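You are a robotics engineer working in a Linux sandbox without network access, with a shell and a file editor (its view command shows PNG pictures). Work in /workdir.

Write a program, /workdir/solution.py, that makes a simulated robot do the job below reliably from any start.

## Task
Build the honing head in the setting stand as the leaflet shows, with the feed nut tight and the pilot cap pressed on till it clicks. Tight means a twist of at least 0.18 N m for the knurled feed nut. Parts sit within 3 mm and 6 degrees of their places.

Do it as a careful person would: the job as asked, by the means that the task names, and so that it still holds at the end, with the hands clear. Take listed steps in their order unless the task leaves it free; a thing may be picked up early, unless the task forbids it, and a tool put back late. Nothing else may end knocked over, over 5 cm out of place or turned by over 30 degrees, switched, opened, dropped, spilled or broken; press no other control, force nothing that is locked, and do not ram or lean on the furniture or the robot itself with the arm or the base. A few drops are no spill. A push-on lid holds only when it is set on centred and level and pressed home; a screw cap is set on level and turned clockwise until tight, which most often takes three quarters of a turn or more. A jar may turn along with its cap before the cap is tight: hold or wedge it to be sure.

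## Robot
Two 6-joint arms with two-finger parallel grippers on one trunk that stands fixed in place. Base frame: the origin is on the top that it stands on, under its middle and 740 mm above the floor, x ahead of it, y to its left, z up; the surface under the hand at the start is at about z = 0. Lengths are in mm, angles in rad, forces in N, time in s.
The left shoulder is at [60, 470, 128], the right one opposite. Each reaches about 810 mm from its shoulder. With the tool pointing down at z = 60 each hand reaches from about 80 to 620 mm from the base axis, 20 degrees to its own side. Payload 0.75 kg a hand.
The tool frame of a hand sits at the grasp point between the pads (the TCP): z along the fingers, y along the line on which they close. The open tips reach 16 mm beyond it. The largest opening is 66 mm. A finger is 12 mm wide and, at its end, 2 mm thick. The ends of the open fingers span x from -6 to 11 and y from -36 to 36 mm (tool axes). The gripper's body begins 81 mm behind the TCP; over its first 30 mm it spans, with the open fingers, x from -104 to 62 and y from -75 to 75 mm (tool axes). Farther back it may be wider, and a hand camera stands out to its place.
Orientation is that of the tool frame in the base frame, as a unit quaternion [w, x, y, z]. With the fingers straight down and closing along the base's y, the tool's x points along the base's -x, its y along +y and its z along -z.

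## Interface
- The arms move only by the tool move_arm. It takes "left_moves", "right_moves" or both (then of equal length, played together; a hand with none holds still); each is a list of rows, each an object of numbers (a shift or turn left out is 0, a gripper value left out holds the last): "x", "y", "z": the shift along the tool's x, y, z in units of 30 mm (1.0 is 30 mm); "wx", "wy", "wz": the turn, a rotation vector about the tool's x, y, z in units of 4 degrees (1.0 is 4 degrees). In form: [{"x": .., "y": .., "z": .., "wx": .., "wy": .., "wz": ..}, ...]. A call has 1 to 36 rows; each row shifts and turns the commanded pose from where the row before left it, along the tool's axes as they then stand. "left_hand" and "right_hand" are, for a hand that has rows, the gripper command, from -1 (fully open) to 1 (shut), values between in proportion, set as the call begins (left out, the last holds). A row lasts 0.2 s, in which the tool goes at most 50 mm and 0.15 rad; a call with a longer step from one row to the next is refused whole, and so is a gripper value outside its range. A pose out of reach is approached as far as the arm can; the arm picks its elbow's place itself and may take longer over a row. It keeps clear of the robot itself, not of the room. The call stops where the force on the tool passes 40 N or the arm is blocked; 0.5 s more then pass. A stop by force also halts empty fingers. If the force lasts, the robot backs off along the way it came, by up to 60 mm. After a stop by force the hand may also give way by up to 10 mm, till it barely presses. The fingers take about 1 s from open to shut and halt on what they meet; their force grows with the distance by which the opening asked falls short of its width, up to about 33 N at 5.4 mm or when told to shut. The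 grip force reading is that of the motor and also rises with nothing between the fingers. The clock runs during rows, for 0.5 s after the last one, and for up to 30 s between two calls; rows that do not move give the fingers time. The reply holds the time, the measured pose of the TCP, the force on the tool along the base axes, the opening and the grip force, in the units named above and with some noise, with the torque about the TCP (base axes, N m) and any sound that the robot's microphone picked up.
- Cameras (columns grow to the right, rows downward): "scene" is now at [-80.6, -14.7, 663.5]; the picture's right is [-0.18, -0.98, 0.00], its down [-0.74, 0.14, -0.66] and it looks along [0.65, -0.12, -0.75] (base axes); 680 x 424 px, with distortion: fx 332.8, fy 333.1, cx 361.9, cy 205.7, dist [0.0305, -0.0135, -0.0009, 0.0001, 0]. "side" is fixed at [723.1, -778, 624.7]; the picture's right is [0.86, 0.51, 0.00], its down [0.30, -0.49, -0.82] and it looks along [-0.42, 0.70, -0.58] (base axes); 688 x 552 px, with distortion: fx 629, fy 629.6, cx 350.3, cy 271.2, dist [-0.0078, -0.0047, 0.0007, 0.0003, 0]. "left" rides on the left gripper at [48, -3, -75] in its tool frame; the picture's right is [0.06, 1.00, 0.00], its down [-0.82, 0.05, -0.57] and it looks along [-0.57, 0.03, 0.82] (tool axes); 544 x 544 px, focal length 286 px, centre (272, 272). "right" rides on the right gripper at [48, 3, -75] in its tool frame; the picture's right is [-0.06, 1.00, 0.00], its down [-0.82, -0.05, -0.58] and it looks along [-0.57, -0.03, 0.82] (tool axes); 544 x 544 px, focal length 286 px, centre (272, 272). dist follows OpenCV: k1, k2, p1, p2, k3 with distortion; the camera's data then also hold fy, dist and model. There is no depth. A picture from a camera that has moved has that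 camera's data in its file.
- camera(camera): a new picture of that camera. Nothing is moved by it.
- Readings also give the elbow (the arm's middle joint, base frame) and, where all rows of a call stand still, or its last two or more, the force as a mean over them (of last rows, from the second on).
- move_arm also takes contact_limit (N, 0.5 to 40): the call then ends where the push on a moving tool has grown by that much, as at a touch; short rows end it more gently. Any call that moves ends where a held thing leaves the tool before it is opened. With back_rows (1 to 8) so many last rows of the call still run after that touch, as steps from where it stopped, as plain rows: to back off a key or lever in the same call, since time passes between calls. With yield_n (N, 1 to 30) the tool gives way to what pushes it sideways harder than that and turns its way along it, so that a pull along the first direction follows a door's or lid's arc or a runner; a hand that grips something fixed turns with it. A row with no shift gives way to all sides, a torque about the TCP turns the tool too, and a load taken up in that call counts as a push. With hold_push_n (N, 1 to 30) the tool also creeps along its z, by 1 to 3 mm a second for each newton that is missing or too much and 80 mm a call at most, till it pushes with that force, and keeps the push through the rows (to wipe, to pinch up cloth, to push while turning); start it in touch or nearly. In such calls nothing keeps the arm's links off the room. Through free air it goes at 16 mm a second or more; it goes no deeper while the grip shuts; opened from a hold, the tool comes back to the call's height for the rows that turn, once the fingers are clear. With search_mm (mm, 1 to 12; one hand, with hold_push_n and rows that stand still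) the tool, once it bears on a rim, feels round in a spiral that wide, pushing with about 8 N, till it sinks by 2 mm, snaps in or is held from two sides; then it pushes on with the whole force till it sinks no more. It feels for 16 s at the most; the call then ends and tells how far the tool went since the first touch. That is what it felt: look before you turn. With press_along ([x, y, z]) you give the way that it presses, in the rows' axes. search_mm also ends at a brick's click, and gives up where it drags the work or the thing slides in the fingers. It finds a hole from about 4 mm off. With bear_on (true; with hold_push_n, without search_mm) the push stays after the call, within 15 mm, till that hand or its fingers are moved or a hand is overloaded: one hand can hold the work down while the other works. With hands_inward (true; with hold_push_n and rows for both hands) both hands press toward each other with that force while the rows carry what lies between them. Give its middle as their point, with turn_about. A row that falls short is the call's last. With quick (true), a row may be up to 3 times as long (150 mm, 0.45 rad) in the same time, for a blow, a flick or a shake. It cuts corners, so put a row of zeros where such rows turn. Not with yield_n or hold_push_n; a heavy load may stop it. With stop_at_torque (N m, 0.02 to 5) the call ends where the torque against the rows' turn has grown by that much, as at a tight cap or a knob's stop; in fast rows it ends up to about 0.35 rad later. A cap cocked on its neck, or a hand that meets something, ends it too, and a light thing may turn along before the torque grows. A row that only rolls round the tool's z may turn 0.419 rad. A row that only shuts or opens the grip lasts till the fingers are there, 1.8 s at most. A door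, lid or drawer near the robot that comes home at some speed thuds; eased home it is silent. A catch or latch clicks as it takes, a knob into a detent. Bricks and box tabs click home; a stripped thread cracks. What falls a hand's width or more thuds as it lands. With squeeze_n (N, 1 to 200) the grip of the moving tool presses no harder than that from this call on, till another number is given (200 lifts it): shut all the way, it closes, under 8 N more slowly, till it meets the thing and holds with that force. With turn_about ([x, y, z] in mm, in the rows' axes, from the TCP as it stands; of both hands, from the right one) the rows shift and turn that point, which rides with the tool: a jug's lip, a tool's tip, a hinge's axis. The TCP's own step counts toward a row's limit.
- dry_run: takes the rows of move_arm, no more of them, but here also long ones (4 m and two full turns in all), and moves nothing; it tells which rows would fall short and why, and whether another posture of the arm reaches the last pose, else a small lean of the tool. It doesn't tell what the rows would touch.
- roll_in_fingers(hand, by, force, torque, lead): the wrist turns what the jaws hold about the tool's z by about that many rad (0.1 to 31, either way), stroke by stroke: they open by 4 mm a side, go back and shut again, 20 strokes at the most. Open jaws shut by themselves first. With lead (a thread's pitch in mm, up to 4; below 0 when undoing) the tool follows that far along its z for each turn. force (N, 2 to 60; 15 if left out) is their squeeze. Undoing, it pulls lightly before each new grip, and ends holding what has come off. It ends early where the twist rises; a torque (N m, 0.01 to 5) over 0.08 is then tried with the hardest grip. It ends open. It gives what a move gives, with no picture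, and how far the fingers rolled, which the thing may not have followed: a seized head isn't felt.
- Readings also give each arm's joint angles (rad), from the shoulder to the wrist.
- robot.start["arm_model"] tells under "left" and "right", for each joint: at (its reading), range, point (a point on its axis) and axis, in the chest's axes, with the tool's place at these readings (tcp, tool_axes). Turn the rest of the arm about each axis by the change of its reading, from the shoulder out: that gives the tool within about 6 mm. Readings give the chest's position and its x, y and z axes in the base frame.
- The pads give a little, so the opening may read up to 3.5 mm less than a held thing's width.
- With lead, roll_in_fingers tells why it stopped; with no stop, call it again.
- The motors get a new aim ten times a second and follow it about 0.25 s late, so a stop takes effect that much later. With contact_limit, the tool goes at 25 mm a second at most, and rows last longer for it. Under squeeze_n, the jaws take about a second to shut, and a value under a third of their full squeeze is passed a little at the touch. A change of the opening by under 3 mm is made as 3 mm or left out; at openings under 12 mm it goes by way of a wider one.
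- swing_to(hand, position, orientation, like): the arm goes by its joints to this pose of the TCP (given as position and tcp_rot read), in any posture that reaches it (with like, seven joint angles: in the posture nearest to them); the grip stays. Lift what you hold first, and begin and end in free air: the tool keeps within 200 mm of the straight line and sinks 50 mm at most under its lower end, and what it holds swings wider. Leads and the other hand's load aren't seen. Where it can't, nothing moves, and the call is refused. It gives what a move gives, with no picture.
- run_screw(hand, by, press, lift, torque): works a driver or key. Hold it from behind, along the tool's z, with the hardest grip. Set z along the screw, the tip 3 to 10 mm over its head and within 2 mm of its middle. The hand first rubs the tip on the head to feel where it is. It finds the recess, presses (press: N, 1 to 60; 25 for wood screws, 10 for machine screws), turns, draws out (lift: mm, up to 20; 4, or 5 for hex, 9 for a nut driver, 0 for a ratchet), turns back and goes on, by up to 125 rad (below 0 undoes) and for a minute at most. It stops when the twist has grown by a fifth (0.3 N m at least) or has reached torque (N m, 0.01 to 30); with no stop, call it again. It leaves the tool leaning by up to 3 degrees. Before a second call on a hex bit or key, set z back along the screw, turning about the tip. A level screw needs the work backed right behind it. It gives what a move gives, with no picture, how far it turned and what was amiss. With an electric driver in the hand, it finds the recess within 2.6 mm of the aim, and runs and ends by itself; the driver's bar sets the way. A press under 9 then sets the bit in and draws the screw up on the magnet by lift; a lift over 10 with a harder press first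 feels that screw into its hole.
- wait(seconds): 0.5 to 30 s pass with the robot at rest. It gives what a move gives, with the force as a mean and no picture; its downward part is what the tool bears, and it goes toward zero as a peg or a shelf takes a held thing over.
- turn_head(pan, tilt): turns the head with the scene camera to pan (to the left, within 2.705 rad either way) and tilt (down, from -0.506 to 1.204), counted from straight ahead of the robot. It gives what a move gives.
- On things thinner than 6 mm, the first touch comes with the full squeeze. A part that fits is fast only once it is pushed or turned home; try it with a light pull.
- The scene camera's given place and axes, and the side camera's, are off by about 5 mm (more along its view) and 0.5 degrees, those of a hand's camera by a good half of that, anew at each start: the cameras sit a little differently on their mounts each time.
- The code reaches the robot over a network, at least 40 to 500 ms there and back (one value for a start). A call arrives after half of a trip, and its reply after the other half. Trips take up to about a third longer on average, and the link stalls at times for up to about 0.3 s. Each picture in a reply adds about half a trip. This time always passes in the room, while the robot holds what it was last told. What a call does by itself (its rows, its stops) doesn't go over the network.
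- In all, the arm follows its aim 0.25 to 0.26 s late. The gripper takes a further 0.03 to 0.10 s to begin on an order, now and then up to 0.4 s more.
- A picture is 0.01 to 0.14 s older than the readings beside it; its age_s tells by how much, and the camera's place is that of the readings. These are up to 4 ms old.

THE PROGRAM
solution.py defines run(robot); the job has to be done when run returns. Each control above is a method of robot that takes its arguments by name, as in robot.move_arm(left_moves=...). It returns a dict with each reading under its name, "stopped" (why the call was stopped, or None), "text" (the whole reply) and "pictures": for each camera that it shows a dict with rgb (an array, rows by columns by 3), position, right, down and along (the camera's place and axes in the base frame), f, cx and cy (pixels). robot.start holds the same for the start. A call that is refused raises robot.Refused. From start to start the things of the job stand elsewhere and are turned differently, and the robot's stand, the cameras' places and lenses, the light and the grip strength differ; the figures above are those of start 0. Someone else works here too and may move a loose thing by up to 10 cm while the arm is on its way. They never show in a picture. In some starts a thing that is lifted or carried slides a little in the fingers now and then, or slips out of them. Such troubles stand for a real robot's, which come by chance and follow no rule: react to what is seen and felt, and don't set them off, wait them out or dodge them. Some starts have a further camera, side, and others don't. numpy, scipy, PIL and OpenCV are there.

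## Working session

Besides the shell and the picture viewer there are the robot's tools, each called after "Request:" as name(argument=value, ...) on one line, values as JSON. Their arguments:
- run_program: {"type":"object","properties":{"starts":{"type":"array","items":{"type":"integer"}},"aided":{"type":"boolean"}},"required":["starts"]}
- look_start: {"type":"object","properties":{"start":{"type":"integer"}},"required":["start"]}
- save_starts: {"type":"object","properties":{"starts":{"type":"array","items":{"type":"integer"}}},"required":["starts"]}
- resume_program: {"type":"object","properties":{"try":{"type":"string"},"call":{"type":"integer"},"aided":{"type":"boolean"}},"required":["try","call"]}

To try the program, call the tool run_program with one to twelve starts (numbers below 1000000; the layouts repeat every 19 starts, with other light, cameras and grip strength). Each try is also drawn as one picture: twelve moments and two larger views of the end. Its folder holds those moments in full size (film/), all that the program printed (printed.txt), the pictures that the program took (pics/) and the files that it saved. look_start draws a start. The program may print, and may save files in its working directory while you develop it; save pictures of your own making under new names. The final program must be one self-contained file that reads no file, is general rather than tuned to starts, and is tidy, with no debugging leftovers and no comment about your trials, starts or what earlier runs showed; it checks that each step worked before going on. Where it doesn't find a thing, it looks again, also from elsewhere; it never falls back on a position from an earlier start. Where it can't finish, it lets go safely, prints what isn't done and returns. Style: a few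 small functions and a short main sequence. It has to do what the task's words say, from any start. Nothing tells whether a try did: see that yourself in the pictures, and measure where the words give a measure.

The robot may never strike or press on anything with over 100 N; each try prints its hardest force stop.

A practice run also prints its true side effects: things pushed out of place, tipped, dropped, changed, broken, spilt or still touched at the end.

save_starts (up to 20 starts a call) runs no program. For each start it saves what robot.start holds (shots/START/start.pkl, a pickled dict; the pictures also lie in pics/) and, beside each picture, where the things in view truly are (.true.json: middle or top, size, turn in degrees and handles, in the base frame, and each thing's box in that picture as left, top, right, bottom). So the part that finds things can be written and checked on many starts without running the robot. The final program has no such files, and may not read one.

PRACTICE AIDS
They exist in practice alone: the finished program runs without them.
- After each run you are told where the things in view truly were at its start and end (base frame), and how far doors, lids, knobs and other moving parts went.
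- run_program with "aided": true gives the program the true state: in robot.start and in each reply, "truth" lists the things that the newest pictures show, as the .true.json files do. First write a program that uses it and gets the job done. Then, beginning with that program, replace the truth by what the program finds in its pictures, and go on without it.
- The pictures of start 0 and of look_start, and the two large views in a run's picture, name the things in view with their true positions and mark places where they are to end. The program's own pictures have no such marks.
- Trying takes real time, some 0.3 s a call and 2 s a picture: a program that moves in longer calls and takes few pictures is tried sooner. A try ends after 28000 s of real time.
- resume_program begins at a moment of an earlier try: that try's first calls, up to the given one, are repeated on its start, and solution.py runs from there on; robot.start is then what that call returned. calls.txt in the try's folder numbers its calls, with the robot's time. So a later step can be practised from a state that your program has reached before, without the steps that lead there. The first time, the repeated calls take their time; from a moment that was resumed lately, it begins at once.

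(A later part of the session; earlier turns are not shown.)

```bash
cd /workdir/dev; cat src/d_arm.py src/e_calib.py src/f_cell.py
```

```text
# ---------------------------------------------------------------- arms

SIDES = {"left": 1, "right": -1}
LOWEST = np.array([-2.9, -1.75, 0.30, -2.4, 0.25, -2.97])
HIGHEST = np.array([2.9, 1.17, 2.95, 2.4, 2.12, 2.97])
STICKINESS = np.array([800, 200, 600, 30, 30, 10])
FULL_OPENING = 66


def joint_signs(side):
    return np.array([-SIDES[side], 1, 1, -SIDES[side], 1, -SIDES[side]])


def links(side, joints):
    """The poses of the elbow, the wrist and the tool."""
    a = joints * joint_signs(side)
    elbow = frame((60, 470 * SIDES[side], 128), (0, 0, a[0])) @ pitch(a[1]) @ frame((59.55, 0, 300), (0, a[2], 0))
    wrist = elbow @ frame((0, 0, 300), (0, 0, a[3])) @ pitch(a[4])
    return elbow, wrist, wrist @ frame((0, 0, 199.7), (0, 0, a[5]))


def forward(side, joints):
    return links(side, joints)[2]


def backward(side, tool):
    """The joint angles that give this tool pose, or None if it is too far."""
    x, y, z = apply(tool, (0, 0, -199.7)) - (60, 470 * SIDES[side], 128)
    upper, kink = np.hypot(59.55, 300), np.arctan2(59.55, 300)
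    cos = (x * x + y * y + z * z - upper ** 2 - 300 ** 2) / (600 * upper)
    if abs(cos) >= 1:
        return None
    waist, bend = np.arctan2(y, x), np.arccos(cos)
    shoulder = np.arctan2(np.hypot(x, y), z) - np.arctan2(300 * np.sin(bend), upper + 300 * cos) - kink
    rest = inv(spin(waist) @ pitch(shoulder + bend + kink)) @ tool
    wrist = np.arctan2(rest[1, 2], rest[0, 2]), np.arccos(np.clip(rest[2, 2], -1, 1)), np.arctan2(rest[2, 1], -rest[2, 0])
    return np.array([waist, shoulder, bend + kink, *wrist]) * joint_signs(side)


def lag(joints, heading):
    """How far the joints stay behind their command: they sag under the arm's weight and stick by friction."""
    forearm = np.sin(joints[1] + joints[2])
    reach = np.sin(joints[1] + 0.2) + forearm
    return 1e-3 * (np.array([0, -12 * reach, -9 * forearm, 0, 0, 0]) + np.array([5, 4 + 6 * abs(reach), 6, 2, 2, 3]) * heading)


def between(start, end, step=25):
    """Poses along the straight way from start to end."""
    turn = untwist(inv(start) @ end)
    count = int(max(1, np.ceil(norm(turn[:3]) / step), np.ceil(norm(turn[3:]) / 0.1)))
    return [start @ twist(turn * (index + 1) / count) for index in range(count)]


class Arm:
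    """One arm: its readings, its estimated joint offsets, its camera and what it holds."""

    def __init__(self, robot, side):
        self.robot, self.side = robot, side
        self.offsets = np.zeros(6)
        self.mount, self.hold, self.heard = None, None, ""
        self.read(robot.start)
        self.start_over()

    def read(self, reply):
        """Takes over a reply's readings; the finer position reading sharpens the rounded joint angles."""
        self.reply, self.opening = reply, reply[self.side + "_opening"]
        self.push, self.heard = reply[self.side + "_ft_force"][2], self.heard + str(reply.get("heard", ""))
        self.joints = np.delete(reply[self.side + "_joint angles"], 2)
        tool = forward(self.side, self.joints)
        slopes = tool[:3, :3] @ slopes_of(lambda joints: forward(self.side, joints), self.joints)[:3]
        miss = reply[self.side + "_position"] - tool[:3, 3]
        self.joints = self.joints + slopes.T @ np.linalg.solve(slopes @ slopes.T + 1e4 * np.eye(3), miss)
        return reply

    @property
    def pose(self):
        """Where the tool truly is, as far as known."""
        return forward(self.side, self.joints + self.offsets)

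    @property
    def target(self):
        """Where the tool was last sent."""
        return forward(self.side, self.goal + self.offsets)

    def joints_for(self, pose, margin=0.0):
        """The joint readings at which the tool truly has this pose, or None."""
        joints = backward(self.side, pose)
        if joints is not None and (joints - self.offsets > LOWEST + margin).all() and (joints - self.offsets < HIGHEST - margin).all():
            return joints - self.offsets
        return None

    def send(self, rows, **options):
        rows = [dict(zip(("x", "y", "z", "wx", "wy", "wz"), map(float, np.r_[row[:3] / 30, row[3:] / (4 * DEG)])))
                for row in rows]
        return self.read(self.robot.move_arm(**{self.side + "_moves": rows}, **options))

    def start_over(self):
        """After a stop the robot's command is about where the arm is."""
        self.goal, self.aim, self.heading, self.trim = self.joints, self.joints, np.zeros(6), np.zeros(6)
        self.adrift = True

    def follow(self, waypoints):
        """Goes through these joint readings, leading each joint by its lag."""
        rows = []
        for joints in waypoints:
            self.heading = np.clip(self.heading + (joints - self.goal) / 0.001, -1, 1)
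            self.trim = self.trim * np.exp(-np.abs(joints - self.goal).max() / 1.5)
            aim = joints + self.trim + lag(joints, self.heading)
            rows += self.rows_between(self.aim, aim)
            self.goal, self.aim = joints, aim
        for first in range(0, len(rows), 36):
            if self.send(rows[first:first + 36])["stopped"]:
                self.start_over()
                raise Failed(self.reply["stopped"])

    def miss(self, point):
        """How far this point of the tool lies from where it was sent."""
        return apply(self.pose, point) - apply(self.target, point)

    def learn(self, point, rise):
        """Trims the next moves by the present miss, upward by `rise` at most, mostly with the joints that stick least."""
        slopes = slopes_of(lambda joints: forward(self.side, joints) @ shift(*point), self.joints)
        slopes = np.vstack([self.pose[:3, :3] @ slopes[:3], 70 * slopes[3:]])
        wanted = slopes @ (self.goal - self.joints)
        wanted[2] = min(wanted[2], rise)
        self.trim = self.trim + 0.7 * np.linalg.solve(slopes.T @ slopes + np.diag(STICKINESS ** 2), slopes.T @ wanted)

    def rows_between(self, start, end):
        step = untwist(inv(forward(self.side, start)) @ forward(self.side, end))
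        if norm(step[:3]) < 49 and norm(step[3:]) < 0.148:
            return [step]
        middle = (start + end) / 2
        return self.rows_between(start, middle) + self.rows_between(middle, end)

    def joint_steps(self, start, end):
        """Even steps from one posture to another, each short enough for one row."""
        poses = [forward(self.side, joints) for joints in np.linspace(start, end, 7)]
        moves = np.array([untwist(inv(a) @ b) for a, b in zip(poses, poses[1:])])
        count = int(np.ceil(6 * max(norm(moves[:, :3]).max() / 38, norm(moves[:, 3:]).max() / 0.125)))
        return np.linspace(start, end, count + 1)[1:]

    def line(self, pose, step=25):
        """Moves the tool straight to this pose, `step` mm in each row."""
        waypoints = [self.joints_for(each, -0.06) for each in between(self.target, pose, step)]
        if any(joints is None for joints in waypoints):
            raise Failed("the %s arm cannot reach there" % self.side)
        self.follow(waypoints)

    def glide(self, pose, point, step=10, tolerance=np.inf):
        """Moves straight to the pose, trimmed by the last miss, and again while the point misses sideways."""
        for _ in range(6):
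            self.learn(point, abs(pose[2, 3] - self.target[2, 3]))
            self.line(pose, step)
            say("   glide", self.miss(point), self.reply[self.side + "_ft_force"])  #DBG
            if norm(self.miss(point) * (1, 1, 0.4 * (self.miss(point)[2] > 0))) < tolerance:
                break

    def swing(self, joints):
        """Goes to these joint readings from any posture, on a way of the robot's own choice."""
        aim = joints + lag(joints, 0)
        tool = forward(self.side, aim)
        self.read(self.robot.swing_to(hand=self.side, position=tool[:3, 3].tolist(), like=np.insert(aim, 2, 0).tolist(),
                                      orientation=np.roll(Rotation.from_matrix(tool[:3, :3]).as_quat(), 1).tolist()))
        self.start_over()
        if not self.reply["stopped"]:
            self.goal, self.aim, self.adrift = joints, aim, False

    def roll(self, angle, step=0.4, **options):
        """Turns the last joint alone, clockwise seen from the wrist. Tells whether it was stopped."""
        count, last = int(np.ceil(abs(angle) / step)), np.eye(6)[5]
        self.goal, self.aim = (joints + last * angle * joint_signs(self.side) for joints in (self.goal, self.aim))
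        if self.send([last * angle / count] * count, **options)["stopped"]:
            self.start_over()
        say("   roll", float(angle), float(self.joints[5]), self.reply[self.side + "_torque"], self.opening, bool(self.reply["stopped"]))  #DBG
        return bool(self.reply["stopped"])

    def grip(self, opening):
        """Sets the fingers' opening; 0 shuts them on what lies between."""
        command = float(np.clip(1 - 2 * opening / FULL_OPENING, -1, 1))
        if self.send([np.zeros(6)] * 2, **{self.side + "_hand": command})["stopped"]:
            self.start_over()
        say("   grip", opening, self.opening, self.reply[self.side + "_grasp_force"])  #DBG

    def look(self):
        """A picture from the hand's camera, placed by the calibration."""
        picture = self.robot.camera(camera=self.side)["pictures"][self.side]
        view = View(picture)
        view.joints, view.tool = self.joints, self.pose
        if self.mount is None:
            self.mount = inv(view.tool) @ view.pose
        view.pose = view.tool @ self.mount
        view.blockers = [Thing("fingers", view.tool, fingers_shape(round(self.opening, 1)))]
        keep_picture(view, picture, self.side)  #DBG
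        return view

    def calibrate_camera(self):
        """Finds the camera's true place on the hand from where it sees the fingers."""
        view = self.look()
        fingers, view.blockers = view.blockers[0], []
        fit = locate(view, fingers, carry_over(spread(3, 3, 3, 0.3, 0.3, 0.3), inv(self.mount)), samples=20)
        if fit.score > 0.3:
            self.mount = inv(fit.pose) @ view.pose
        say("mount", self.side, fit.score, self.mount[:3, 3])  #DBG
        return fit.score > 0.3


# ---------------------------------------------------------------- calibration

class Calibration:
    """A Kalman filter over both arms' joint offsets and camera mounts and the fixtures' places."""

    ARM_DOUBT = np.r_[np.array([0.6, 0.8, 0.8, 2.5, 2.5, 2.5]) * DEG, 0.5, 0.5, 0.8, np.array([0.25, 0.25, 0.25]) * DEG]
    FIXTURE_DOUBT = np.array([12, 12, 0.5, 0.1 * DEG, 0.1 * DEG, 2 * DEG])
    POSTURE_DOUBT = 0.04 * DEG
    PICTURE_DOUBT = spread(0.5, 0.5, 0.5, 0.15, 0.15, 0.15)

    def __init__(self, arms, fixtures):
        self.arms, self.fixtures = arms, fixtures
        self.mounts = [arm.mount for arm in arms]
        self.places = [fixture.pose for fixture in fixtures]
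        self.cov = np.diag(np.square(np.r_[np.tile(self.ARM_DOUBT, len(arms)), np.tile(self.FIXTURE_DOUBT, len(fixtures))]))
        self.state = np.zeros(len(self.cov))

    def arm_part(self, arm):
        return 12 * self.arms.index(arm) + np.arange(12)

    def fixture_part(self, fixture):
        return 12 * len(self.arms) + 6 * self.fixtures.index(fixture) + np.arange(6)

    def camera(self, arm, joints, values):
        return forward(arm.side, joints + values[:6]) @ self.mounts[self.arms.index(arm)] @ twist(values[6:12])

    def place(self, view, arm):
        """Gives the view its camera's best known pose and the doubt in it."""
        part = self.arm_part(arm)
        slopes = slopes_of(lambda values: self.camera(arm, view.joints, values), self.state[part])
        view.doubt = slopes @ self.cov[np.ix_(part, part)] @ slopes.T + self.PICTURE_DOUBT
        view.pose = self.camera(arm, view.joints, self.state[part])
        view.tool = view.blockers[0].pose = view.pose @ inv(arm.mount)

    def sight(self, arm, view, fixture, others, least_score=0.42):
        """Fits the fixture in the view and learns from it. Tells whether it was seen."""
        part = np.r_[self.arm_part(arm), self.fixture_part(fixture)]
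        self.cov[part[:6], part[:6]] += self.POSTURE_DOUBT ** 2

        def seen(values):
            return inv(self.camera(arm, view.joints, values)) @ self.places[self.fixtures.index(fixture)] @ twist(values[12:])

        slopes = slopes_of(seen, self.state[part])
        noise = carry_over(self.PICTURE_DOUBT, seen(self.state[part]))
        expected = slopes @ self.cov[np.ix_(part, part)] @ slopes.T + noise
        fit = locate(view, fixture, 3 * expected, others, samples=24)
        if fit.score < least_score or fit.count < 80:
            return False
        noise = noise + np.linalg.inv(fit.info + np.linalg.inv(100 * expected))
        odd = surprise(fit.pose, fixture.pose, expected + noise)
        say("   sight", fixture.kind, float(odd))  #DBG
        if odd > 60:
            return False
        measured, state = inv(view.pose) @ fit.pose, self.state
        for _ in range(3):
            slopes = np.zeros((6, len(state)))
            slopes[:, part] = slopes_of(seen, state[part])
            gain = self.cov @ slopes.T @ np.linalg.inv(slopes @ self.cov @ slopes.T + noise * max(1, odd / 12))
            state = self.state + gain @ (untwist(inv(seen(state[part])) @ measured) + slopes @ (state - self.state))
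        self.state, self.cov = state, self.cov - gain @ slopes @ self.cov
        self.cov = (self.cov + self.cov.T) / 2
        for each, mount in zip(self.arms, self.mounts):
            each.offsets, each.mount = state[self.arm_part(each)[:6]], mount @ twist(state[self.arm_part(each)[6:]])
        for each, place in zip(self.fixtures, self.places):
            each.pose = place @ twist(state[self.fixture_part(each)])
        self.place(view, arm)
        return True


# ---------------------------------------------------------------- the work place

PARKED = np.array([0.15, -0.45, 1.7, 0, 1.75, 0.15])
UPWARD = np.array([0, -1, 0, 0, 1, 0])


def pointing(azimuth, tilt):
    """The tool's turn for fingers that point down and lean by `tilt` towards the azimuth."""
    return spin(azimuth) @ pitch(np.pi - tilt)


class Cell:
    """The arms, the things round them, and moves that keep clear of those things."""

    def __init__(self, robot):
        self.robot = robot
        self.arms = [Arm(robot, side) for side in SIDES]
        self.things = {"robot": Thing("robot", np.eye(4))}
        self.calibration = None

    def others(self, *things):
        """Everything that stands somewhere, but these."""
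        held = [arm.hold.part for arm in self.arms if arm.hold]
        return [thing for thing in self.things.values() if thing not in things and thing not in held]

    def gap(self, arm, joints, opening, ignore=(), hold=None, within=30):
        """How far the arm at these joints, with what it holds, keeps from everything."""
        elbow, wrist, tool = links(arm.side, joints + arm.offsets)
        points, radii = hand_balls(round(opening))
        points = np.vstack([apply(tool, points), np.linspace(elbow[:3, 3], wrist[:3, 3], 8)])
        radii = np.r_[radii, [42] * 8]
        if hold:
            carried = apply(tool @ hold.pose, hold.part.shape.corners)
            points, radii = np.vstack([points, carried]), np.r_[radii, np.zeros(len(carried))]
        least = min(within, (points[:, 2] - radii).min())
        for thing in self.others(*ignore):
            least = thing.shape.gap(apply(inv(thing.pose), points), radii, least)
        return least

    def route_is_clear(self, arm, waypoints, margin):
        """Whether the way keeps the margin; close to its ends it may be as tight as they are."""
        def gap(joints):
            return self.gap(arm, joints, arm.opening, hold=arm.hold)

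        tips = np.array([forward(arm.side, joints)[:3, 3] for joints in waypoints])
        needed = np.minimum(gap(waypoints[0]) + 0.2 * norm(tips - tips[0]), gap(waypoints[-1]) + 0.2 * norm(tips - tips[-1]))
        return all(gap(waypoints[index]) >= min(margin, needed[index] - 1) for index in RANDOM.permutation(len(tips)))

    def travel(self, arm, goal, margin=22):
        """Takes the arm to these joint readings on a way that is clear."""
        for other in self.arms:
            if other is not arm and other.goal is not PARKED and goal is not PARKED:
                self.travel(other, PARKED)
        if goal is None:
            raise Failed("the %s arm cannot reach there" % arm.side)
        start = arm.goal
        detours = [[]] + [[start + a * UPWARD, goal + b * UPWARD]
                          for a, b in sorted(itertools.product((0, 0.15, 0.3, 0.5), repeat=2), key=sum)[1:]]
        detours += [[via + 0.3 * UPWARD + RANDOM.normal(0, 0.3, 6) for via in (start, goal)] for _ in range(60)]
        for vias in detours:
            corners = [start, *(np.clip(via, LOWEST, HIGHEST) for via in vias), goal]
            waypoints = np.vstack([start] + [arm.joint_steps(a, b) for a, b in zip(corners, corners[1:])])
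            if self.route_is_clear(arm, waypoints, margin):
                say("   travel", arm.side, len(waypoints), len(vias), goal)  #DBG
                return arm.follow([*waypoints[1:], goal])
        raise Failed("no clear way for the %s arm" % arm.side)

    def park(self):
        for arm in self.arms:
            if arm.goal is not PARKED:
                self.travel(arm, PARKED)
            if arm.adrift:
                arm.swing(PARKED)

    def look(self, arm):
        view = arm.look()
        self.calibration.place(view, arm)
        if arm.hold:
            view.blockers.append(arm.hold.part.at(view.tool @ arm.hold.pose))
        return view

    def sight(self, arm, view, name):
        """Improves the calibration on a fixture in the view; what is seated on a fixture goes along with it."""
        riders = [(thing, inv(thing.base.pose) @ thing.pose) for thing in self.others() if thing.base]
        seen = self.calibration.sight(arm, view, self.things[name], self.others(self.things[name]))
        for thing, seat in riders:
            thing.pose = thing.base.pose @ seat
        return seen

    def viewpoints(self, arm, target, distances, margin=25):
        """Joint readings from which the hand's camera looks at the target."""
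        options = itertools.product(np.arange(0, 360, 30) * DEG, np.array([-20, 0, 25, 45]) * DEG, distances)
        found = (arm.joints_for(shift(*target) @ pointing(azimuth, tilt) @ shift(10, 0, -distance), 0.1)
                 for azimuth, tilt, distance in options)
        return [joints for joints in found if joints is not None and abs(joints[3]) < 1.2 and abs(joints[5]) < 2
                and self.gap(arm, joints, FULL_OPENING, within=margin) >= margin]

    def calibrate(self, arm, names):
        """Looks at these fixtures one after the other, each time in a posture unlike the earlier ones."""
        used = []
        for name in names:
            options = self.viewpoints(arm, self.things[name].pose[:3, 3] + (0, 0, 25), (130, 180))
            for _ in range(min(4, len(options))):
                joints = max(options, key=lambda each: min([norm((each - old) * (2, 2, 2, 1.5, 1.5, 0.7)) for old in used] + [1.6])
                             - 0.25 * np.abs(each - arm.joints).max() - 0.1 * abs(each[5]))
                used.append(joints)
                self.travel(arm, joints, 28)
                if self.sight(arm, self.look(arm), name):
                    break
            else:
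                raise Failed("the %s hand cannot make out the %s" % (arm.side, name))
```

```bash
cd /workdir/dev; cat src/g_plan.py src/h_find.py src/j_main.py
```

```text
# ---------------------------------------------------------------- choosing grasps

TIP = np.array([3.0, 0, 16])
EVERY_15 = np.arange(0, 360, 15) * DEG
QUARTERS = np.arange(4) * np.pi / 2
BACK_OFF = 45


class Grasp:
    """The tool's pose in a part's frame, the part's width between the fingers, and how much is lost by choosing it."""

    def __init__(self, point, azimuth, tilt, depth, width, cost):
        self.tool = shift(*point) @ pointing(azimuth, tilt * DEG) @ shift(*(depth * np.eye(3)[2] - TIP))
        self.point, self.width, self.cost = point, width, cost


def round_grasps(height, depth, width, tilts=(0, 12, 25, 40, 55, -15, -30, -45), azimuths=EVERY_15):
    """Grasps across the axis at this height, with the finger tips `depth` beyond it."""
    return [Grasp((0, 0, height), azimuth, tilt, depth, width, abs(tilt) / 25 + (tilt < 0)) for azimuth in azimuths for tilt in tilts]


def stone_grasps():
    grasps = []
    for tilt in (45, 38, 52, 30, 20, 0, -30, -45):
        cost = abs(tilt - 45) / 30
        grasps += [Grasp((-4.3, 0, 56), azimuth, tilt, 6, 11.8, cost) for azimuth in QUARTERS[::2]]
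        grasps += [Grasp((-2.83, 0, 57.5), azimuth, tilt, 2, 5.9, cost + 1) for azimuth in QUARTERS[1::2]]
    return grasps


GRASPS = {"body": round_grasps(75, 7, 42, azimuths=QUARTERS),
          "stone": stone_grasps(),
          "cone": round_grasps(44, 6, 16.8),
          "cup": round_grasps(9, 5, 45),
          "spring": round_grasps(10, 5, 16),
          "washer": round_grasps(4, 3.5, 26),
          "nut": round_grasps(8, 4.5, 32),
          "cap": round_grasps(8, 4.5, 18)}


class Job:
    """The seats on an anchor that a part may go to, and the heights over them where it hovers, enters and is let go."""

    def __init__(self, anchor, seats, hover, entry, release):
        self.anchor, self.seats, self.hover, self.entry, self.release = anchor, seats, hover, entry, release
        self.heights = np.linspace(hover, release, 5)

    def only(self, seats):
        return Job(self.anchor, seats, self.hover, self.entry, self.release)


def strain(joints):
    """A cost for postures that are close to a joint's limit or far from the wrist's middle."""
    room = np.minimum(joints - LOWEST, HIGHEST - joints)
    return 4 * np.maximum(0.25 - room, 0).sum() + 0.2 * abs(joints[3]) + 0.15 * abs(joints[5])


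def rate(cell, arm, stages, part, ceiling, slack=0):
    """The cost of taking these (tool pose, opening) stages; infinite if one is out of reach or touches something."""
    postures = []
    for tool, _ in stages:
        postures.append(arm.joints_for(tool, 0.03 - 0.03 * slack))
        if postures[-1] is None or np.abs(postures[-1] - postures[-2:][0]).max() > 1.2:
            return np.inf
    cost, gap = max(map(strain, postures)), 12
    for joints, (_, opening) in zip(postures, stages):
        if cost + 6 / gap - 0.5 >= ceiling:
            return np.inf
        gap = min(gap, cell.gap(arm, joints, opening, [part], within=gap) + slack)
        if gap < 0.4:
            return np.inf
    return cost + 6 / gap - 0.5


def wide_for(grasp):
    return min(grasp.width + 14, FULL_OPENING)


def pick_cost(cell, arm, part, grasp, ceiling=np.inf, slack=0):
    tool = part.pose @ grasp.tool
    cost = grasp.cost + 6 * abs(tool[2, 1]) + 3 * max(tool[2, 2] + 0.55, 0)
    stages = [(tool @ shift(z=-back), wide_for(grasp)) for back in (0, 15, 30, BACK_OFF)] + [(shift(z=50) @ tool, grasp.width)]
    return cost + rate(cell, arm, stages, part, ceiling - cost, slack) if cost < ceiling else np.inf


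def best_seat(cell, arm, part, grasp_tool, width, job, slack=0):
    """The cost of the cheapest of the job's seats for a part that is held like this, and that seat."""
    best = (np.inf, None)
    for seat in job.seats:
        tools = [shift(z=height) @ job.anchor.pose @ seat @ grasp_tool for height in job.heights]
        stages = [(tool, width) for tool in tools] + [(tools[-1] @ shift(z=-back), width + 5) for back in (0, 15, BACK_OFF)]
        cost = rate(cell, arm, stages, part, best[0], slack)
        if cost < best[0]:
            best = (cost, seat)
    return best


def best_grasp(cell, part, job):
    """The cost, the arm and the grasp that serve best both to pick the part up and to take it to a seat."""
    best, seat_costs = (np.inf, None, None), {}
    for grasp, arm in itertools.product(sorted(GRASPS[part.kind], key=lambda each: each.cost), cell.arms):
        cost = pick_cost(cell, arm, part, grasp, best[0])
        if cost < best[0]:
            alike = (arm, grasp if part.kind == "stone" else tuple(grasp.tool[2].round(3)))
            if alike not in seat_costs:
                seat_costs[alike] = best_seat(cell, arm, part, grasp.tool, grasp.width, job)[0]
            if cost + seat_costs[alike] < best[0]:
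                best = (cost + seat_costs[alike], arm, grasp)
    return best


# ---------------------------------------------------------------- finding things

FIXED = ("robot", "stand", "rack", "holder", "strip", "leaflet")
LEAST_SCORE = {"body": 0.3, "stone": 0.35, "cone": 0.28, "cup": 0.3, "spring": 0.15, "washer": 0.25, "nut": 0.18, "cap": 0.3}
YAWS = {"body": EVERY_15[:6], "stone": EVERY_15}
RESTING = {"body": [(0, 21)], "stone": [(0, 5.8), (76 * DEG, 4.9), (-76 * DEG, 4.9), (np.pi, 5.65)],
           "cone": [(0, 8.4)], "spring": [(0, 8)], "cap": [(0, 9)]}


def stances(kind, middle, across, high):
    """The ways in which a part may rest near this point: for each its likely poses, their covariance and a handicap."""
    centred = shift(*-SHAPES[kind].middle)

    def stance(turn, yaws, height, tilt, spin_doubt, handicap):
        poses = [shift(*middle[:2], max(height, middle[2]) if high else height) @ spin(yaw) @ turn @ centred for yaw in yaws]
        return poses, carry_over(spread(across, across, 0.4 + high, tilt, tilt, spin_doubt), turn @ centred), handicap

    yield stance(np.eye(4), YAWS.get(kind, [0]), SHAPES[kind].middle[2], 0.3, 6 if kind in YAWS else 0.01, 0)
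    for roll, height in RESTING.get(kind, ()):
        yield stance(pitch(-np.pi / 2) @ spin(roll), EVERY_15, height, 1.5, 6, 0.05)
    if high and kind in ("washer", "nut", "cup"):
        for yaws in EVERY_15[::2].reshape(4, 3):
            yield stance(pitch(35 * DEG), yaws, 10, 9, 9, 0.05)


def seen_share(cell, thing, eye):
    """How much of the thing nothing else hides from the eye."""
    points = apply(thing.pose, (thing.shape.corners + thing.shape.middle)[::3] / 2)
    hidden = [other.shape.hides(apply(inv(other.pose), points), apply(inv(other.pose), eye), 0) for other in cell.others(thing)]
    return 1 - np.any(hidden, 0).mean()


def look_at(cell, thing, earlier=()):
    """A view of the thing from above, from a direction unlike those of the earlier views."""
    def cost(option):
        arm, joints = option
        eye = (forward(arm.side, joints + arm.offsets) @ arm.mount)[:3, 3]
        ray = (eye - thing.middle) / norm(eye - thing.middle)
        alike = sum(max(0.55 - norm(ray - (view.pose[:3, 3] - thing.middle) / norm(view.pose[:3, 3] - thing.middle)), 0)
                    for view in earlier)
        return (strain(joints) + 0.3 * np.abs(joints - arm.joints).max() + 0.3 * norm(thing.middle - links(arm.side, 0 * joints)[0][:3, 3]) / 200
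                + 6 * alike + 2 * abs(ray[2] - 0.85) - 4 * seen_share(cell, thing, eye))

    distance = 95 + 0.75 * thing.shape.middle[2]
    options = [(arm, joints) for arm in cell.arms for joints in cell.viewpoints(arm, thing.middle, (distance, distance + 40))]
    if not options:
        raise Failed("no hand can look at the " + thing.kind)
    arm, joints = min(options, key=cost)
    cell.travel(arm, joints, 28)
    return cell.look(arm)


def doubt_in(view, pose):
    return carry_over(view.doubt, inv(view.pose) @ pose)


def fit_twice(views, thing, stance, others):
    """The score and the pose of a stance that is fitted to one view and then checked and bettered in the other."""
    guesses, cov, handicap = stance
    first = locate(views[0], thing, cov, others, guesses, samples=4 if len(guesses) > 1 else 10)
    cov = np.linalg.inv(np.linalg.inv(cov) + first.info)
    second = locate(views[1], thing.at(first.pose), cov + sum(doubt_in(view, first.pose) for view in views), others)
    return (first.score + second.score) / 2 - handicap, second.pose, handicap


def examine(cell, part):
    """Measures from two sides how and where a part rests. Tells whether it is there."""
    views = [look_at(cell, part)]
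    views.append(look_at(cell, part, views))
    others = cell.others(part)
    near = any(thing.shape.gap(apply(inv(thing.pose), [part.middle]), np.zeros(1)) < 25 for thing in others)
    score, pose, handicap = max((fit_twice(views, part, stance, others) for stance in stances(part.kind, part.middle, 9, 7 * near)),
                                key=lambda result: result[0])
    say("examined", part.kind, float(score), apply(pose, part.shape.middle), pose[:3, 2]); truth(part.kind)  #DBG
    if score < LEAST_SCORE[part.kind]:
        return False
    if not handicap:
        pose = shift(*pose[:3, 3]) @ spin(np.arctan2(pose[1, 0], pose[0, 0]))
    lowest = apply(pose, part.shape.corners)[:, 2].min()
    part.pose, part.exact = shift(z=-lowest * (lowest < 2.5)) @ pose, True
    for thing in others:
        if not thing.exact and thing.kind != "robot" and norm(thing.middle - part.middle) < 150:
            place_neighbour(views, thing, cell.others(thing))
    return True


def place_neighbour(views, thing, others):
    """Betters the place of something that the hand has to keep clear of."""
    cov = spread(8, 8, 0.4, 0.3, 0.3, 1.5)
    fits = [locate(view, thing, cov + doubt_in(view, thing.pose), others) for view in views]
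    if min(fit.score for fit in fits) > LEAST_SCORE.get(thing.kind, 0.35) and norm((fits[0].pose - fits[1].pose)[:2, 3]) < 4:
        thing.pose, thing.exact = shift(*(fits[1].pose - thing.pose)[:2, 3]) @ thing.pose, True


# ---------------------------------------------------------------- the job

def job_for(cell, kind):
    """Where a part of this kind goes next."""
    stand, body = cell.things["stand"], cell.things.get("body")
    if kind == "body":
        return Job(stand, [shift(z=16) @ spin(angle) for angle in QUARTERS], 55, 26, 0)
    if kind == "stone":
        seats = [spin(angle) @ shift(17.6, 0, 32.5) for angle in QUARTERS]
        return Job(body, [seat for seat in seats if is_free(cell, "stone", body.pose @ seat)], 95, 53.5, 12)
    foot, release = {"cone": (54, 8), "cup": (84, 4), "spring": (104, 6), "washer": (122, 3), "nut": (NUT_START, 0), "cap": (147, 3)}[kind]
    return Job(body, [shift(z=foot) @ spin(angle) for angle in EVERY_15], 181 - foot, 156 - foot, release)


def is_free(cell, kind, pose):
    return all(norm(thing.pose[:3, 3] - pose[:3, 3]) > 6 for thing in cell.others() if thing.kind == kind)


def stopover(cell, part, job):
    """A job that stands the part where it can be taken to its seat from: in a pocket of the rack or on the table."""
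    if part.kind == "stone":
        rack = cell.things["rack"]
        seats = [shift(0, y, 6) @ spin(angle) for y in POCKETS for angle in QUARTERS]
        interim = Job(rack, [seat for seat in seats if is_free(cell, "stone", rack.pose @ seat)], 45, 20, 1)
    else:
        spots = [spot for spot in grid(range(150, 451, 50), range(-350, 351, 50), [0]) if all(
            thing.shape.gap(apply(inv(thing.pose), [spot + (0, 0, 10)]), np.zeros(1), 80) > 70 for thing in cell.others(part))]
        spots = sorted(spots, key=lambda spot: norm(spot - part.middle))[:3]
        interim = Job(cell.things["robot"], [shift(*spot) @ spin(angle) for spot in spots for angle in EVERY_15[::2]], 40, 10, 0)
        return interim
    pose, useful = part.pose, []
    for seat in interim.seats:
        part.pose = interim.anchor.pose @ seat
        if best_grasp(cell, part, job)[1]:
            useful.append(seat)
    part.pose = pose
    return interim.only(useful)


def next_move(cell, parts, job):
    """The part to move next and its job; stones are shared out so that as many slots as can be are in direct reach."""
    shares = [job.only([seat]) for seat in job.seats] if parts[0].kind == "stone" else [job]
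    costs = np.array([[min(best_grasp(cell, part, share)[0], 100) for share in shares] for part in parts])
    row, column = min(zip(*linear_sum_assignment(costs)), key=lambda pair: costs[pair])
    return parts[row], shares[column] if costs[row, column] < 100 else stopover(cell, parts[row], job)


def recover(cell, kind):
    """Sets down what a hand still holds and takes the hands out of the way."""
    for arm in cell.arms:
        if arm.hold and abs(arm.opening - arm.hold.width) > 3:
            arm.hold = None
        rise_clear(cell, arm)
        if arm.hold:
            arm.hold.part.pose = arm.pose @ arm.hold.pose
            job = stopover(cell, arm.hold.part, job_for(cell, kind))
            let_go(cell, arm, job.anchor.pose @ insert(cell, arm, job))


def install(cell, kind):
    """Sets one part of this kind in its place, beginning anew when something goes wrong."""
    for _ in range(8):
        try:
            job = job_for(cell, kind)
            part, move = next_move(cell, find(cell, kind), job)
            transfer(cell, part, move)
            checkpoint(cell, kind)  #DBG
            if move.anchor is job.anchor:
                return
        except Failed as trouble:
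            print("%s: %s; trying again" % (kind, trouble))
            stamp("TROUBLE", trouble); checkpoint(cell, "trouble")  #DBG
            recover(cell, kind)
    raise Failed("the %s is not in its place" % kind)


def prepare(cell):
    """Finds the fixtures and calibrates cameras and arms."""
    for arm in cell.arms:
        arm.grip(FULL_OPENING)
        arm.swing(PARKED)
    for arm in cell.arms:
        arm.calibrate_camera()
    find_fixtures(cell)
    cell.calibration = Calibration(cell.arms, [cell.things["stand"], cell.things["rack"]])
    left, right = cell.arms
    cell.calibrate(right, ["stand"] * 3)
    cell.calibrate(left, ["stand", "rack", "rack"])
    cell.things["stand"].exact = cell.things["rack"].exact = True
    checkpoint(cell, "prepared")  #DBG


def run(robot):
    robot = Spy(robot)  #DBG
    cell = Cell(robot)
    try:
        prepare(cell)
        for kind in ("body", "stone", "stone", "stone", "stone", "cone", "cup", "spring", "washer", "nut"):
            install(cell, kind)
        tighten(cell)
        checkpoint(cell, "tight")  #DBG
        install(cell, "cap")
        cell.park()
        print("done")
    except (Failed, robot.Refused) as trouble:
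        print("not finished:", trouble)
```

```bash
cd /workdir/dev; cat src/i_steps.py; cat x5.py truthcell.py dbg.py build.py env.py
```

```text
# ---------------------------------------------------------------- handling parts

SNUG = spread(0.8, 0.5, 0.8, 0.7, 0.9, 0.7)
SLIPPED = spread(4, 1, 4, 2, 7, 2)
BODY_PLAY = spread(0.4, 0.4, 0.2, 0.15, 0.15, 1.5)
NUDGES = ((0, 0), (0, 0), (1, 0), (-1, 0), (0, 1), (0, -1), (0, 0))


class Hold:
    """A part in the fingers: its pose in the tool as gripped and as last measured, and the opening it was gripped at."""

    def __init__(self, part, pose, width):
        self.part, self.gripped, self.pose, self.width = part, pose, pose, width


def check_hold(cell, arm, view):
    """Measures where the held part sits in the fingers; it may have slid."""
    hold = arm.hold
    if abs(arm.opening - hold.width) > 3:
        raise Failed("it has left the fingers")
    view.blockers.pop()
    snug, slipped = (locate(view, hold.part.at(view.tool @ hold.gripped), carry_over(doubt, shift(*-TIP) @ hold.gripped),
                            cell.others(), samples=samples) for doubt, samples in ((SNUG, 6), (SLIPPED, 16)))
    if slipped.score > max(snug.score + 0.06, LEAST_SCORE[hold.part.kind]):
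        hold.gripped = hold.pose = inv(view.tool) @ slipped.pose
        say("   SLIPPED")  #DBG
    elif snug.score > LEAST_SCORE[hold.part.kind]:
        hold.pose = inv(view.tool) @ snug.pose
    view.blockers.append(hold.part.at(view.tool @ hold.pose))


def pick(cell, arm, part, grasp):
    """Takes the part and lifts it."""
    arm.grip(wide_for(grasp))
    cell.travel(arm, arm.joints_for(part.pose @ grasp.tool @ shift(z=-BACK_OFF)))
    view = cell.look(arm)
    if part.base:
        cell.sight(arm, view, part.base.kind)
    tilt = 1.5 if part.base or part.pose[2, 2] < 0.99 else 0.2
    cov = carry_over(spread(2, 2, 1, tilt, tilt, 2 if part.kind in YAWS else 0.01), shift(*-part.shape.middle))
    fit = locate(view, part, cov + doubt_in(view, part.pose), cell.others(part))
    truth(part.kind)  #DBG
    if fit.score < LEAST_SCORE[part.kind] or norm(apply(fit.pose, grasp.point) - apply(part.pose, grasp.point)) > 7:
        part.exact = False
        raise Failed("it is not where it was seen")
    part.pose, tool = fit.pose, fit.pose @ grasp.tool
    arm.glide(tool @ shift(z=-24), TIP, 12)
    arm.glide(tool @ shift(z=-13), TIP, 10, 1.3)
    arm.glide(tool, TIP, 7, 1.0)
    arm.grip(0)
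    part.base, part.exact = None, False
    if abs(arm.opening + 1 - grasp.width) > 2.5:
        arm.grip(wide_for(grasp))
        raise Failed("the fingers did not close on it")
    gripped = inv(arm.pose) @ part.pose
    arm.hold = Hold(part, shift(y=-apply(gripped, grasp.point)[1]) @ gripped, arm.opening)
    arm.line(shift(z=12) @ arm.pose, 6)
    arm.line(shift(z=40) @ arm.target, 14)
    check_hold(cell, arm, cell.look(arm))
    stamp(part.kind, "picked"); truth(part.kind)  #DBG


def observe(cell, arm, job):
    """Measures the held part and the job's anchor in one picture. Returns the anchor's pose."""
    view, anchor = cell.look(arm), job.anchor
    if anchor.kind != "robot":
        cell.sight(arm, view, (anchor.base or anchor).kind)
    check_hold(cell, arm, view)
    if anchor.kind == "body" and arm.hold.part.kind == "stone":
        fit = locate(view, anchor, BODY_PLAY + doubt_in(view, anchor.pose), cell.others(anchor))
        if fit.score > 0.35 and fit.count > 100:
            anchor.pose = anchor.pose @ spin(untwist(inv(anchor.pose) @ fit.pose)[5])
            return fit.pose
    return anchor.pose


def lower(arm, seat, job):
    """Lets the held part down towards the seat step by step. Tells whether it got to where it is let go."""
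    def height():
        return (arm.pose @ arm.hold.pose)[2, 3] - seat[2, 3]

    goal = job.entry + 7
    while height() > job.release + 1 and height() - goal < 7.5:
        if height() > job.entry - 3:
            goal -= 4
            arm.glide(shift(z=goal) @ seat @ inv(arm.hold.pose), arm.hold.pose[:3, 3], 4)
        else:
            goal -= np.clip(height() - job.release - 1, 3, 9)
            arm.line(shift(z=goal) @ seat @ inv(arm.hold.pose), 3)
        say("   lower", float(goal), float(height()), (arm.pose @ arm.hold.pose - seat)[:2, 3], arm.reply[arm.side + "_ft_force"])  #DBG
    return height() < job.release + 3.5


def insert(cell, arm, job):
    """Carries the held part over the best of the job's seats and lets it down. Returns that seat."""
    hold = arm.hold
    seat = best_seat(cell, arm, hold.part, inv(hold.pose), hold.width, job, slack=1.5)[1]
    if seat is None:
        raise Failed("it cannot be set in as it is held")
    cell.travel(arm, arm.joints_for(shift(z=job.hover) @ job.anchor.pose @ seat @ inv(hold.pose), -0.03))
    for nudge in NUDGES:
        for height, tolerance in ((job.entry + 15, np.inf), (job.entry + 7, 0.7)):
            place = shift(*nudge) @ observe(cell, arm, job) @ seat
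            arm.glide(shift(z=height) @ place @ inv(hold.pose), hold.pose[:3, 3], 8, tolerance)
        truth(hold.part.kind)  #DBG
        if lower(arm, place, job):
            return seat
        stamp("BLOCKED"); cell.look(arm); truth(hold.part.kind)  #DBG
        arm.line(shift(z=job.entry + 20) @ place @ inv(hold.pose), 8)
    raise Failed("it does not go in")


def let_go(cell, arm, pose):
    """Opens the fingers, notes the pose that the part drops to, and draws the hand back until it is clear."""
    hold, arm.hold = arm.hold, None
    hold.part.pose = pose
    arm.line(arm.pose)
    arm.grip(hold.width + (6 if hold.part.kind == "stone" else 10))
    arm.line(arm.target @ shift(z=-BACK_OFF), 12)
    rise_clear(cell, arm)


def rise_clear(cell, arm):
    """Lifts the hand straight up until there is room round it."""
    for rise in range(0, 130, 10):
        joints = arm.joints_for(shift(z=rise) @ arm.target, -0.03)
        if joints is None:
            rise = max(rise - 10, 0)
            break
        if cell.gap(arm, joints, arm.opening, hold=arm.hold) > 15:
            break
    if rise:
        arm.line(shift(z=rise) @ arm.target, 15)


def height_over_seat(cell, arm, part):
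    """How far over its seat a part is seen that has been let go, or None if it is not seen there."""
    views = [cell.look(arm)]
    for _ in range(3):
        cell.sight(arm, views[-1], part.base.kind)
        fit = locate(views[-1], part, spread(0.6, 0.6, 2.5, 1, 1, 1.5) + doubt_in(views[-1], part.pose), cell.others(part))
        say("seated?", part.kind, float(fit.score), fit.count, (fit.pose - part.pose)[:3, 3]); truth(part.kind)  #DBG
        return fit.pose[2, 3] - part.pose[2, 3]


def transfer(cell, part, job):
    """Takes a part to one of the job's seats. Returns that seat."""
    cost, arm, grasp = best_grasp(cell, part, job)
    if arm is None:
        raise Failed("no grasp fits it")
    say("grasp", part.kind, arm.side, float(cost), (part.pose @ grasp.tool)[:3, 2], grasp.width)  #DBG
    pick(cell, arm, part, grasp)
    arm.heard = ""
    seat = insert(cell, arm, job)
    if part.kind == "cap" and job.anchor.kind == "body":
        press(arm, 22)
    let_go(cell, arm, job.anchor.pose @ seat)
    if job.anchor.kind != "robot":
        part.base, part.exact = job.anchor.base or job.anchor, True
        height_over_seat(cell, arm, part)
    return seat


def press(arm, most):
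    """Pushes straight down until it clicks, the push reaches `most` or the hand has sunk by 8 mm."""
    start = arm.pose[2, 3]
    for _ in range(14):
        if "snap" in arm.heard or "click" in arm.heard or arm.push > most or start - arm.pose[2, 3] > 8:
            break
        arm.line(shift(z=-3) @ arm.target)
        say("   press", float(start - arm.pose[2, 3]), arm.push)  #DBG


def upright_hand(cell, height, opening):
    """The arm and the tool pose that serve best to work from above on the head's axis, with the finger tips at this height."""
    def cost(option):
        arm, tool = option
        stages = [(tool @ spin(angle) @ shift(z=-back), opening) for back, angle in ((0, 0), (0, 1), (25, 1), (50, 0))]
        return rate(cell, arm, stages, cell.things["nut"], np.inf, 3)

    axis = cell.things["body"].pose @ shift(z=height + TIP[2])
    arm, tool = min(((arm, axis @ pointing(azimuth, 0)) for arm in cell.arms for azimuth in EVERY_15), key=cost)
    if cost((arm, tool)) == np.inf:
        raise Failed("no hand reaches over the head")
    return arm, tool


def tighten(cell):
    """Screws the nut down in strokes of the wrist until the twist rises, then twists it as hard as the fingers can."""
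    body, nut = cell.things["body"], cell.things["nut"]
    arm, tool = upright_hand(cell, (inv(body.pose) @ nut.pose)[2, 3] + 4, 46)
    sign = joint_signs(arm.side)[5]

    def take(last_joint, aside):
        """Grips the nut anew with the wrist's last joint at this angle."""
        arm.roll(last_joint - sign * arm.goal[5])
        goal = shift(*apply(nut.pose, (0, 0, 4 + TIP[2])) - arm.target[:3, 3]) @ arm.target @ shift(x=-aside)
        arm.glide(goal, (aside, 0, TIP[2]), 6, 0.8)
        arm.grip(0)
        if abs(arm.opening - 31) > 2.5:
            raise Failed("the fingers did not close on the nut")

    def leave():
        arm.grip(46)
        arm.line(shift(z=10) @ arm.target)

    arm.grip(46)
    cell.travel(arm, arm.joints_for(tool @ shift(z=-50)))
    cell.sight(arm, cell.look(arm), "stand")
    arm.glide(tool @ shift(z=-12), TIP, 12)
    turned = 0
    for _ in range(14):
        take(-2.6, 1)
        arm.line(shift(z=-2) @ arm.target)
        start, stopped = arm.joints[5], arm.roll(5.2, stop_at_torque=0.16)
        turned += sign * (arm.joints[5] - start)
        nut.pose = body.pose @ shift(z=max(NUT_START - turned * THREAD_PITCH / (2 * np.pi), NUT_SEAT))
        cell.look(arm); truth("nut")  #DBG
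        leave()
        if stopped:
            take(0, 3)
            tight = arm.roll(0.4, 0.05, stop_at_torque=0.19)
            arm.roll(0.25, 0.08)
            leave()
            say("tight", tight, float(turned))  #DBG
            if tight:
                break
    else:
        raise Failed("the nut does not get tight")
    nut.pose = body.pose @ shift(z=NUT_SEAT)
    arm.line(shift(z=35) @ arm.target, 12)
    height_over_seat(cell, arm, nut)


NUT_START, NUT_SEAT, THREAD_PITCH = 134.5, 128, 1.05
STRIP_Y = {}
def scene_view(cell):
    pic = cell.robot.camera(camera='scene')['pictures']['scene']; v = View(pic); keep_picture(v, pic, 'scene'); return pic
def coarse(t, kind):
    return shift(*(np.array(t['centre']) + RANDOM.normal(0, 4, 3) * (1, 1, 0))) @ shift(*-SHAPES[kind].middle)
def find_fixtures(cell):
    cell.robot.turn_head(pan=-0.1, tilt=0.97)
    pic = scene_view(cell); tr = cell.robot.truth; T = cell.things
    fill_from_truth(cell, tr, pic)
    T['stand'].pose = shift(T['rack'].pose[0, 3] + 30, T['rack'].pose[1, 3] - 240)
    for i in range(4): T['stone %d' % i].base = T['rack']; T['stone %d' % i].exact = True
    if T['body'].pose[2, 3] < -5: T['body'].pose = T['body'].pose @ shift(z=78) @ spin(0) @ shift(z=-21)
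    say('layout', {k: t.pose[:3, 3].round() for k, t in T.items()})
def find(cell, kind):
    T = cell.things
    parts = [t for t in T.values() if t.kind == kind and t.base is not T['stand']]
    if kind == 'stone' and all(p.exact for p in parts): return parts
    cell.park(); scene_view(cell); tr = cell.robot.truth
    for k in ('body', 'cone', 'cup', 'spring', 'washer', 'nut', 'cap'):
        for t in tr:
            if k in t['name'] and not T[k].base and norm((T[k].middle - t['centre'])[:2]) > 15:
                say('MOVED', k, T[k].middle, t); T[k].pose, T[k].exact = coarse(t, k), False
            if k in t['name'] and k == kind: T[k].pose = coarse(t, k)
    if kind == 'stone':
        for p in parts:
            if not p.exact:
                t = [t for t in tr if 'stone' in t['name'] and all(norm(o.middle - t['centre']) > 8 for o in T.values() if o.kind == 'stone' and o.exact)]
                if t: p.pose = coarse(t[0], kind); say('MOVED', t)
    for p in parts:
        if (kind != 'stone' or not p.exact) and not examine(cell, p): raise Failed('not found')
    return parts

NAMES = {'body': 'body', 'cone': 'cone', 'cup': 'cup', 'spring': 'spring', 'washer': 'washer', 'nut': 'nut', 'cap': 'cap', 'leaflet': 'leaflet'}
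def true_pose(t, kind):
    H = SHAPES[kind].corners[:, 2].max()
    return shift(*t['centre']) @ spin((t['yaw'] + (90 if kind == 'leaflet' else 0)) * DEG) @ shift(z=-H / 2)
def fill_from_truth(cell, truth, scene):
    T = cell.things; st = sorted([t for t in truth if 'stone' in t['name']], key=lambda t: t['centre'][1])
    rack = np.mean([t['centre'] for t in st], 0) * [1, 1, 0]
    T['rack'] = Thing('rack', shift(*rack))
    for i, t in enumerate(st): T['stone %d' % i] = Thing('stone', true_pose(t, 'stone'))
    for k in NAMES:
        for t in truth:
            if k in t['name']: T[k] = Thing(k, true_pose(t, k))
    v = View(scene); im = cv2.GaussianBlur(v.image, (0, 0), 1); im = im / np.median(im[150:330, 200:480], (0, 1))
    n, lab, stats, cen = cv2.connectedComponentsWithStats(((im[..., 1] > 1.25 * im[..., 0]) & (im[..., 1] > 0.15)).astype(np.uint8))
    u = cen[1 + stats[1:, 4].argmax()]; ray = v.pose[:3, :3] @ np.r_[(u - v.centre) / v.focal, 1]; p = v.pose[:3, 3] + ray * (14 - v.pose[2, 3]) / ray[2]
    T['stand'] = Thing('stand', shift(rack[0] + 30, round(p[1] / 50) * 50, 0))
    T['holder'] = Thing('holder', shift(rack[0] + 110, 100, 0))
    T['strip'] = Thing('strip', shift(rack[0] + 110, T['washer'].pose[1, 3] + 60 if T['washer'].pose[2, 3] > 17 else round((T['washer'].pose[1, 3] - 10) / 50) * 50 + 10, 0))

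import pickle, time, os
np.set_printoptions(precision=2, suppress=True, linewidth=170)
DBG = dict(out=None, n=0, robot=None, live=False, time=0)
def say(*a):
    if DBG['live']: print(*['%.2f' % x if isinstance(x, float) else x for x in a], file=DBG['out'], flush=True)
    elif DBG.get('echo'): print(*['%.2f' % x if isinstance(x, float) else x for x in a])
def dump(x):
    if DBG['live']:
        with open('fits.pkl', 'ab') as f: pickle.dump(x, f)
def keep_picture(view, picture, cam):
    DBG['n'] += 1; view.id = DBG['n']
    if DBG['live']:
        meta = {k: v for k, v in picture.items() if k != 'rgb'}
        dump(('pic', view.id, cam, meta, cv2.imencode('.png', picture['rgb'])[1], view.pose, getattr(view, 'joints', None), getattr(view, 'tool', None), DBG['robot'].opening(cam)))
def pack(t): return (t.kind, t.pose)
def record(view, thing, cov, others, guesses, fit):
    dump(('fit', getattr(view, 'id', 0), pack(thing), cov, [pack(o) for o in others], guesses, fit.pose, fit.info, fit.score, fit.count, view.pose))
    d = untwist(inv(thing.pose) @ fit.pose)
    say('   fit', '#%d' % getattr(view, 'id', 0), thing.kind, float(fit.score), fit.count, d[:3], d[3:] / DEG)
class Spy:
    STD = ('time', 'left_', 'right_', 'chest', 'head', 'left joints', 'right joints', 'stops so far')
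    def __init__(s, robot):
        s.r = robot; s.start = robot.start; s.Refused = robot.Refused; s.last = robot.start; s.n = 0
        DBG.update(out=open('log.txt', 'w'), live=True, robot=s)
    def opening(s, cam): return s.last.get(cam + '_opening')
    def __getattr__(s, name):
        def call(**kw):
            r = getattr(s.r, name)(**kw); s.n += 1
            if 'left_position' in r:
                s.last = r
                dump(('call', s.n, name, kw, {k: v for k, v in r.items() if k not in ('pictures', 'truth')}))
                x = ' | '.join(l for l in r['text'].split('\n') if not l.startswith(s.STD))
                if x: say('   >>', s.n, name, x[:400])
            if r.get('truth'):
                s.truth = r['truth']
                if name == 'camera': dump(('true', DBG['n'] + 1, r['truth']))
            return r
        return call
def stamp(*a):
    r = DBG['robot']
    if r: say('==', *a, '| call', r.n, 't', r.last['time'], 'cpu', time.process_time())
def checkpoint(cell, name):
    r = DBG['robot']
    if not r: return
    stamp(name)
    key = {id(t): k for k, t in cell.things.items()}
    state = dict(things={k: (t.kind, t.pose, t.base and key[id(t.base)], t.exact) for k, t in cell.things.items()},
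                 arms=[{k: v for k, v in a.__dict__.items() if k not in ('hold', 'reply', 'robot')} for a in cell.arms],
                 hold=[a.hold and (key[id(a.hold.part)], {k: v for k, v in a.hold.__dict__.items() if k != 'part'}) for a in cell.arms],
                 cal={k: v for k, v in cell.calibration.__dict__.items() if k not in ('arms', 'fixtures')}, call=r.n, last={k: v for k, v in r.last.items() if k != 'pictures'},
                 extra={k: v for k, v in cell.__dict__.items() if k not in ('robot', 'arms', 'things', 'calibration')})
    pickle.dump(state, open('cp_%03d_%s.pkl' % (r.n, name.replace(' ', '_')), 'wb'))
def restore(robot, path):
    s = pickle.load(open(path, 'rb')); robot.start = robot.last = s['last']; robot.n = s['call']; cell = Cell(robot)
    cell.things = {k: Thing(*v[:2]) for k, v in s['things'].items()}; cell.__dict__.update(s['extra'])
    for k, v in s['things'].items(): cell.things[k].base, cell.things[k].exact = v[2] and cell.things[v[2]], v[3]
    for a, d, h in zip(cell.arms, s['arms'], s['hold']):
        a.__dict__.update(d)
        if np.allclose(a.goal, PARKED): a.goal = PARKED
        if h: a.hold = Hold.__new__(Hold); a.hold.__dict__.update(h[1]); a.hold.part = cell.things[h[0]]
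    cell.calibration = Calibration(cell.arms, [cell.things['stand'], cell.things['rack']]); cell.calibration.__dict__.update(s['cal'])
    return cell
def truth(name):
    r = DBG['robot']
    if r and hasattr(r, 'truth'): say('   TRUTH', name, [(t['centre'], t['yaw'], t['tilt']) for t in r.truth if name in t['name']])
import sys,glob,re,os
D=os.path.dirname(os.path.abspath(__file__))
def source(debug=True):
    s=''.join(open(f).read() for f in sorted(glob.glob(D+'/src/*.py')))
    if debug: return s+open(D+'/dbg.py').read()
    return ''.join(l for l in s.splitlines(True) if '#DBG' not in l).rstrip()+'\n'
if __name__=='__main__':
    a=sys.argv[1:] 
    s=source(False) if a==['final'] else source()+''.join(open(D+'/'+f).read() for f in a)
    compile(s,'solution.py','exec'); open(D+'/../solution.py','w').write(s); print(len(s.splitlines()),'lines')
import build
exec(compile(build.source(),'sol','exec'))
```

```bash
cd /workdir/dev; sed -i "s/'cpu', time.process_time())/'cpu', time.process_time(), 'MB', __import__('resource').getrusage(0).ru_maxrss \/\/ 1024)/" dbg.py; python3 build.py truthcell.py x5.py; free -m; df -h /workdir | tail -1; du -sh ../runs
```

```text
1563 lines
               total        used        free      shared  buff/cache   available
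Mem:            3984         327        3671          13         206        3656
Swap:              0           0           0
/dev/vda        252G  2.2G   79G   3% /
722M	../runs
```

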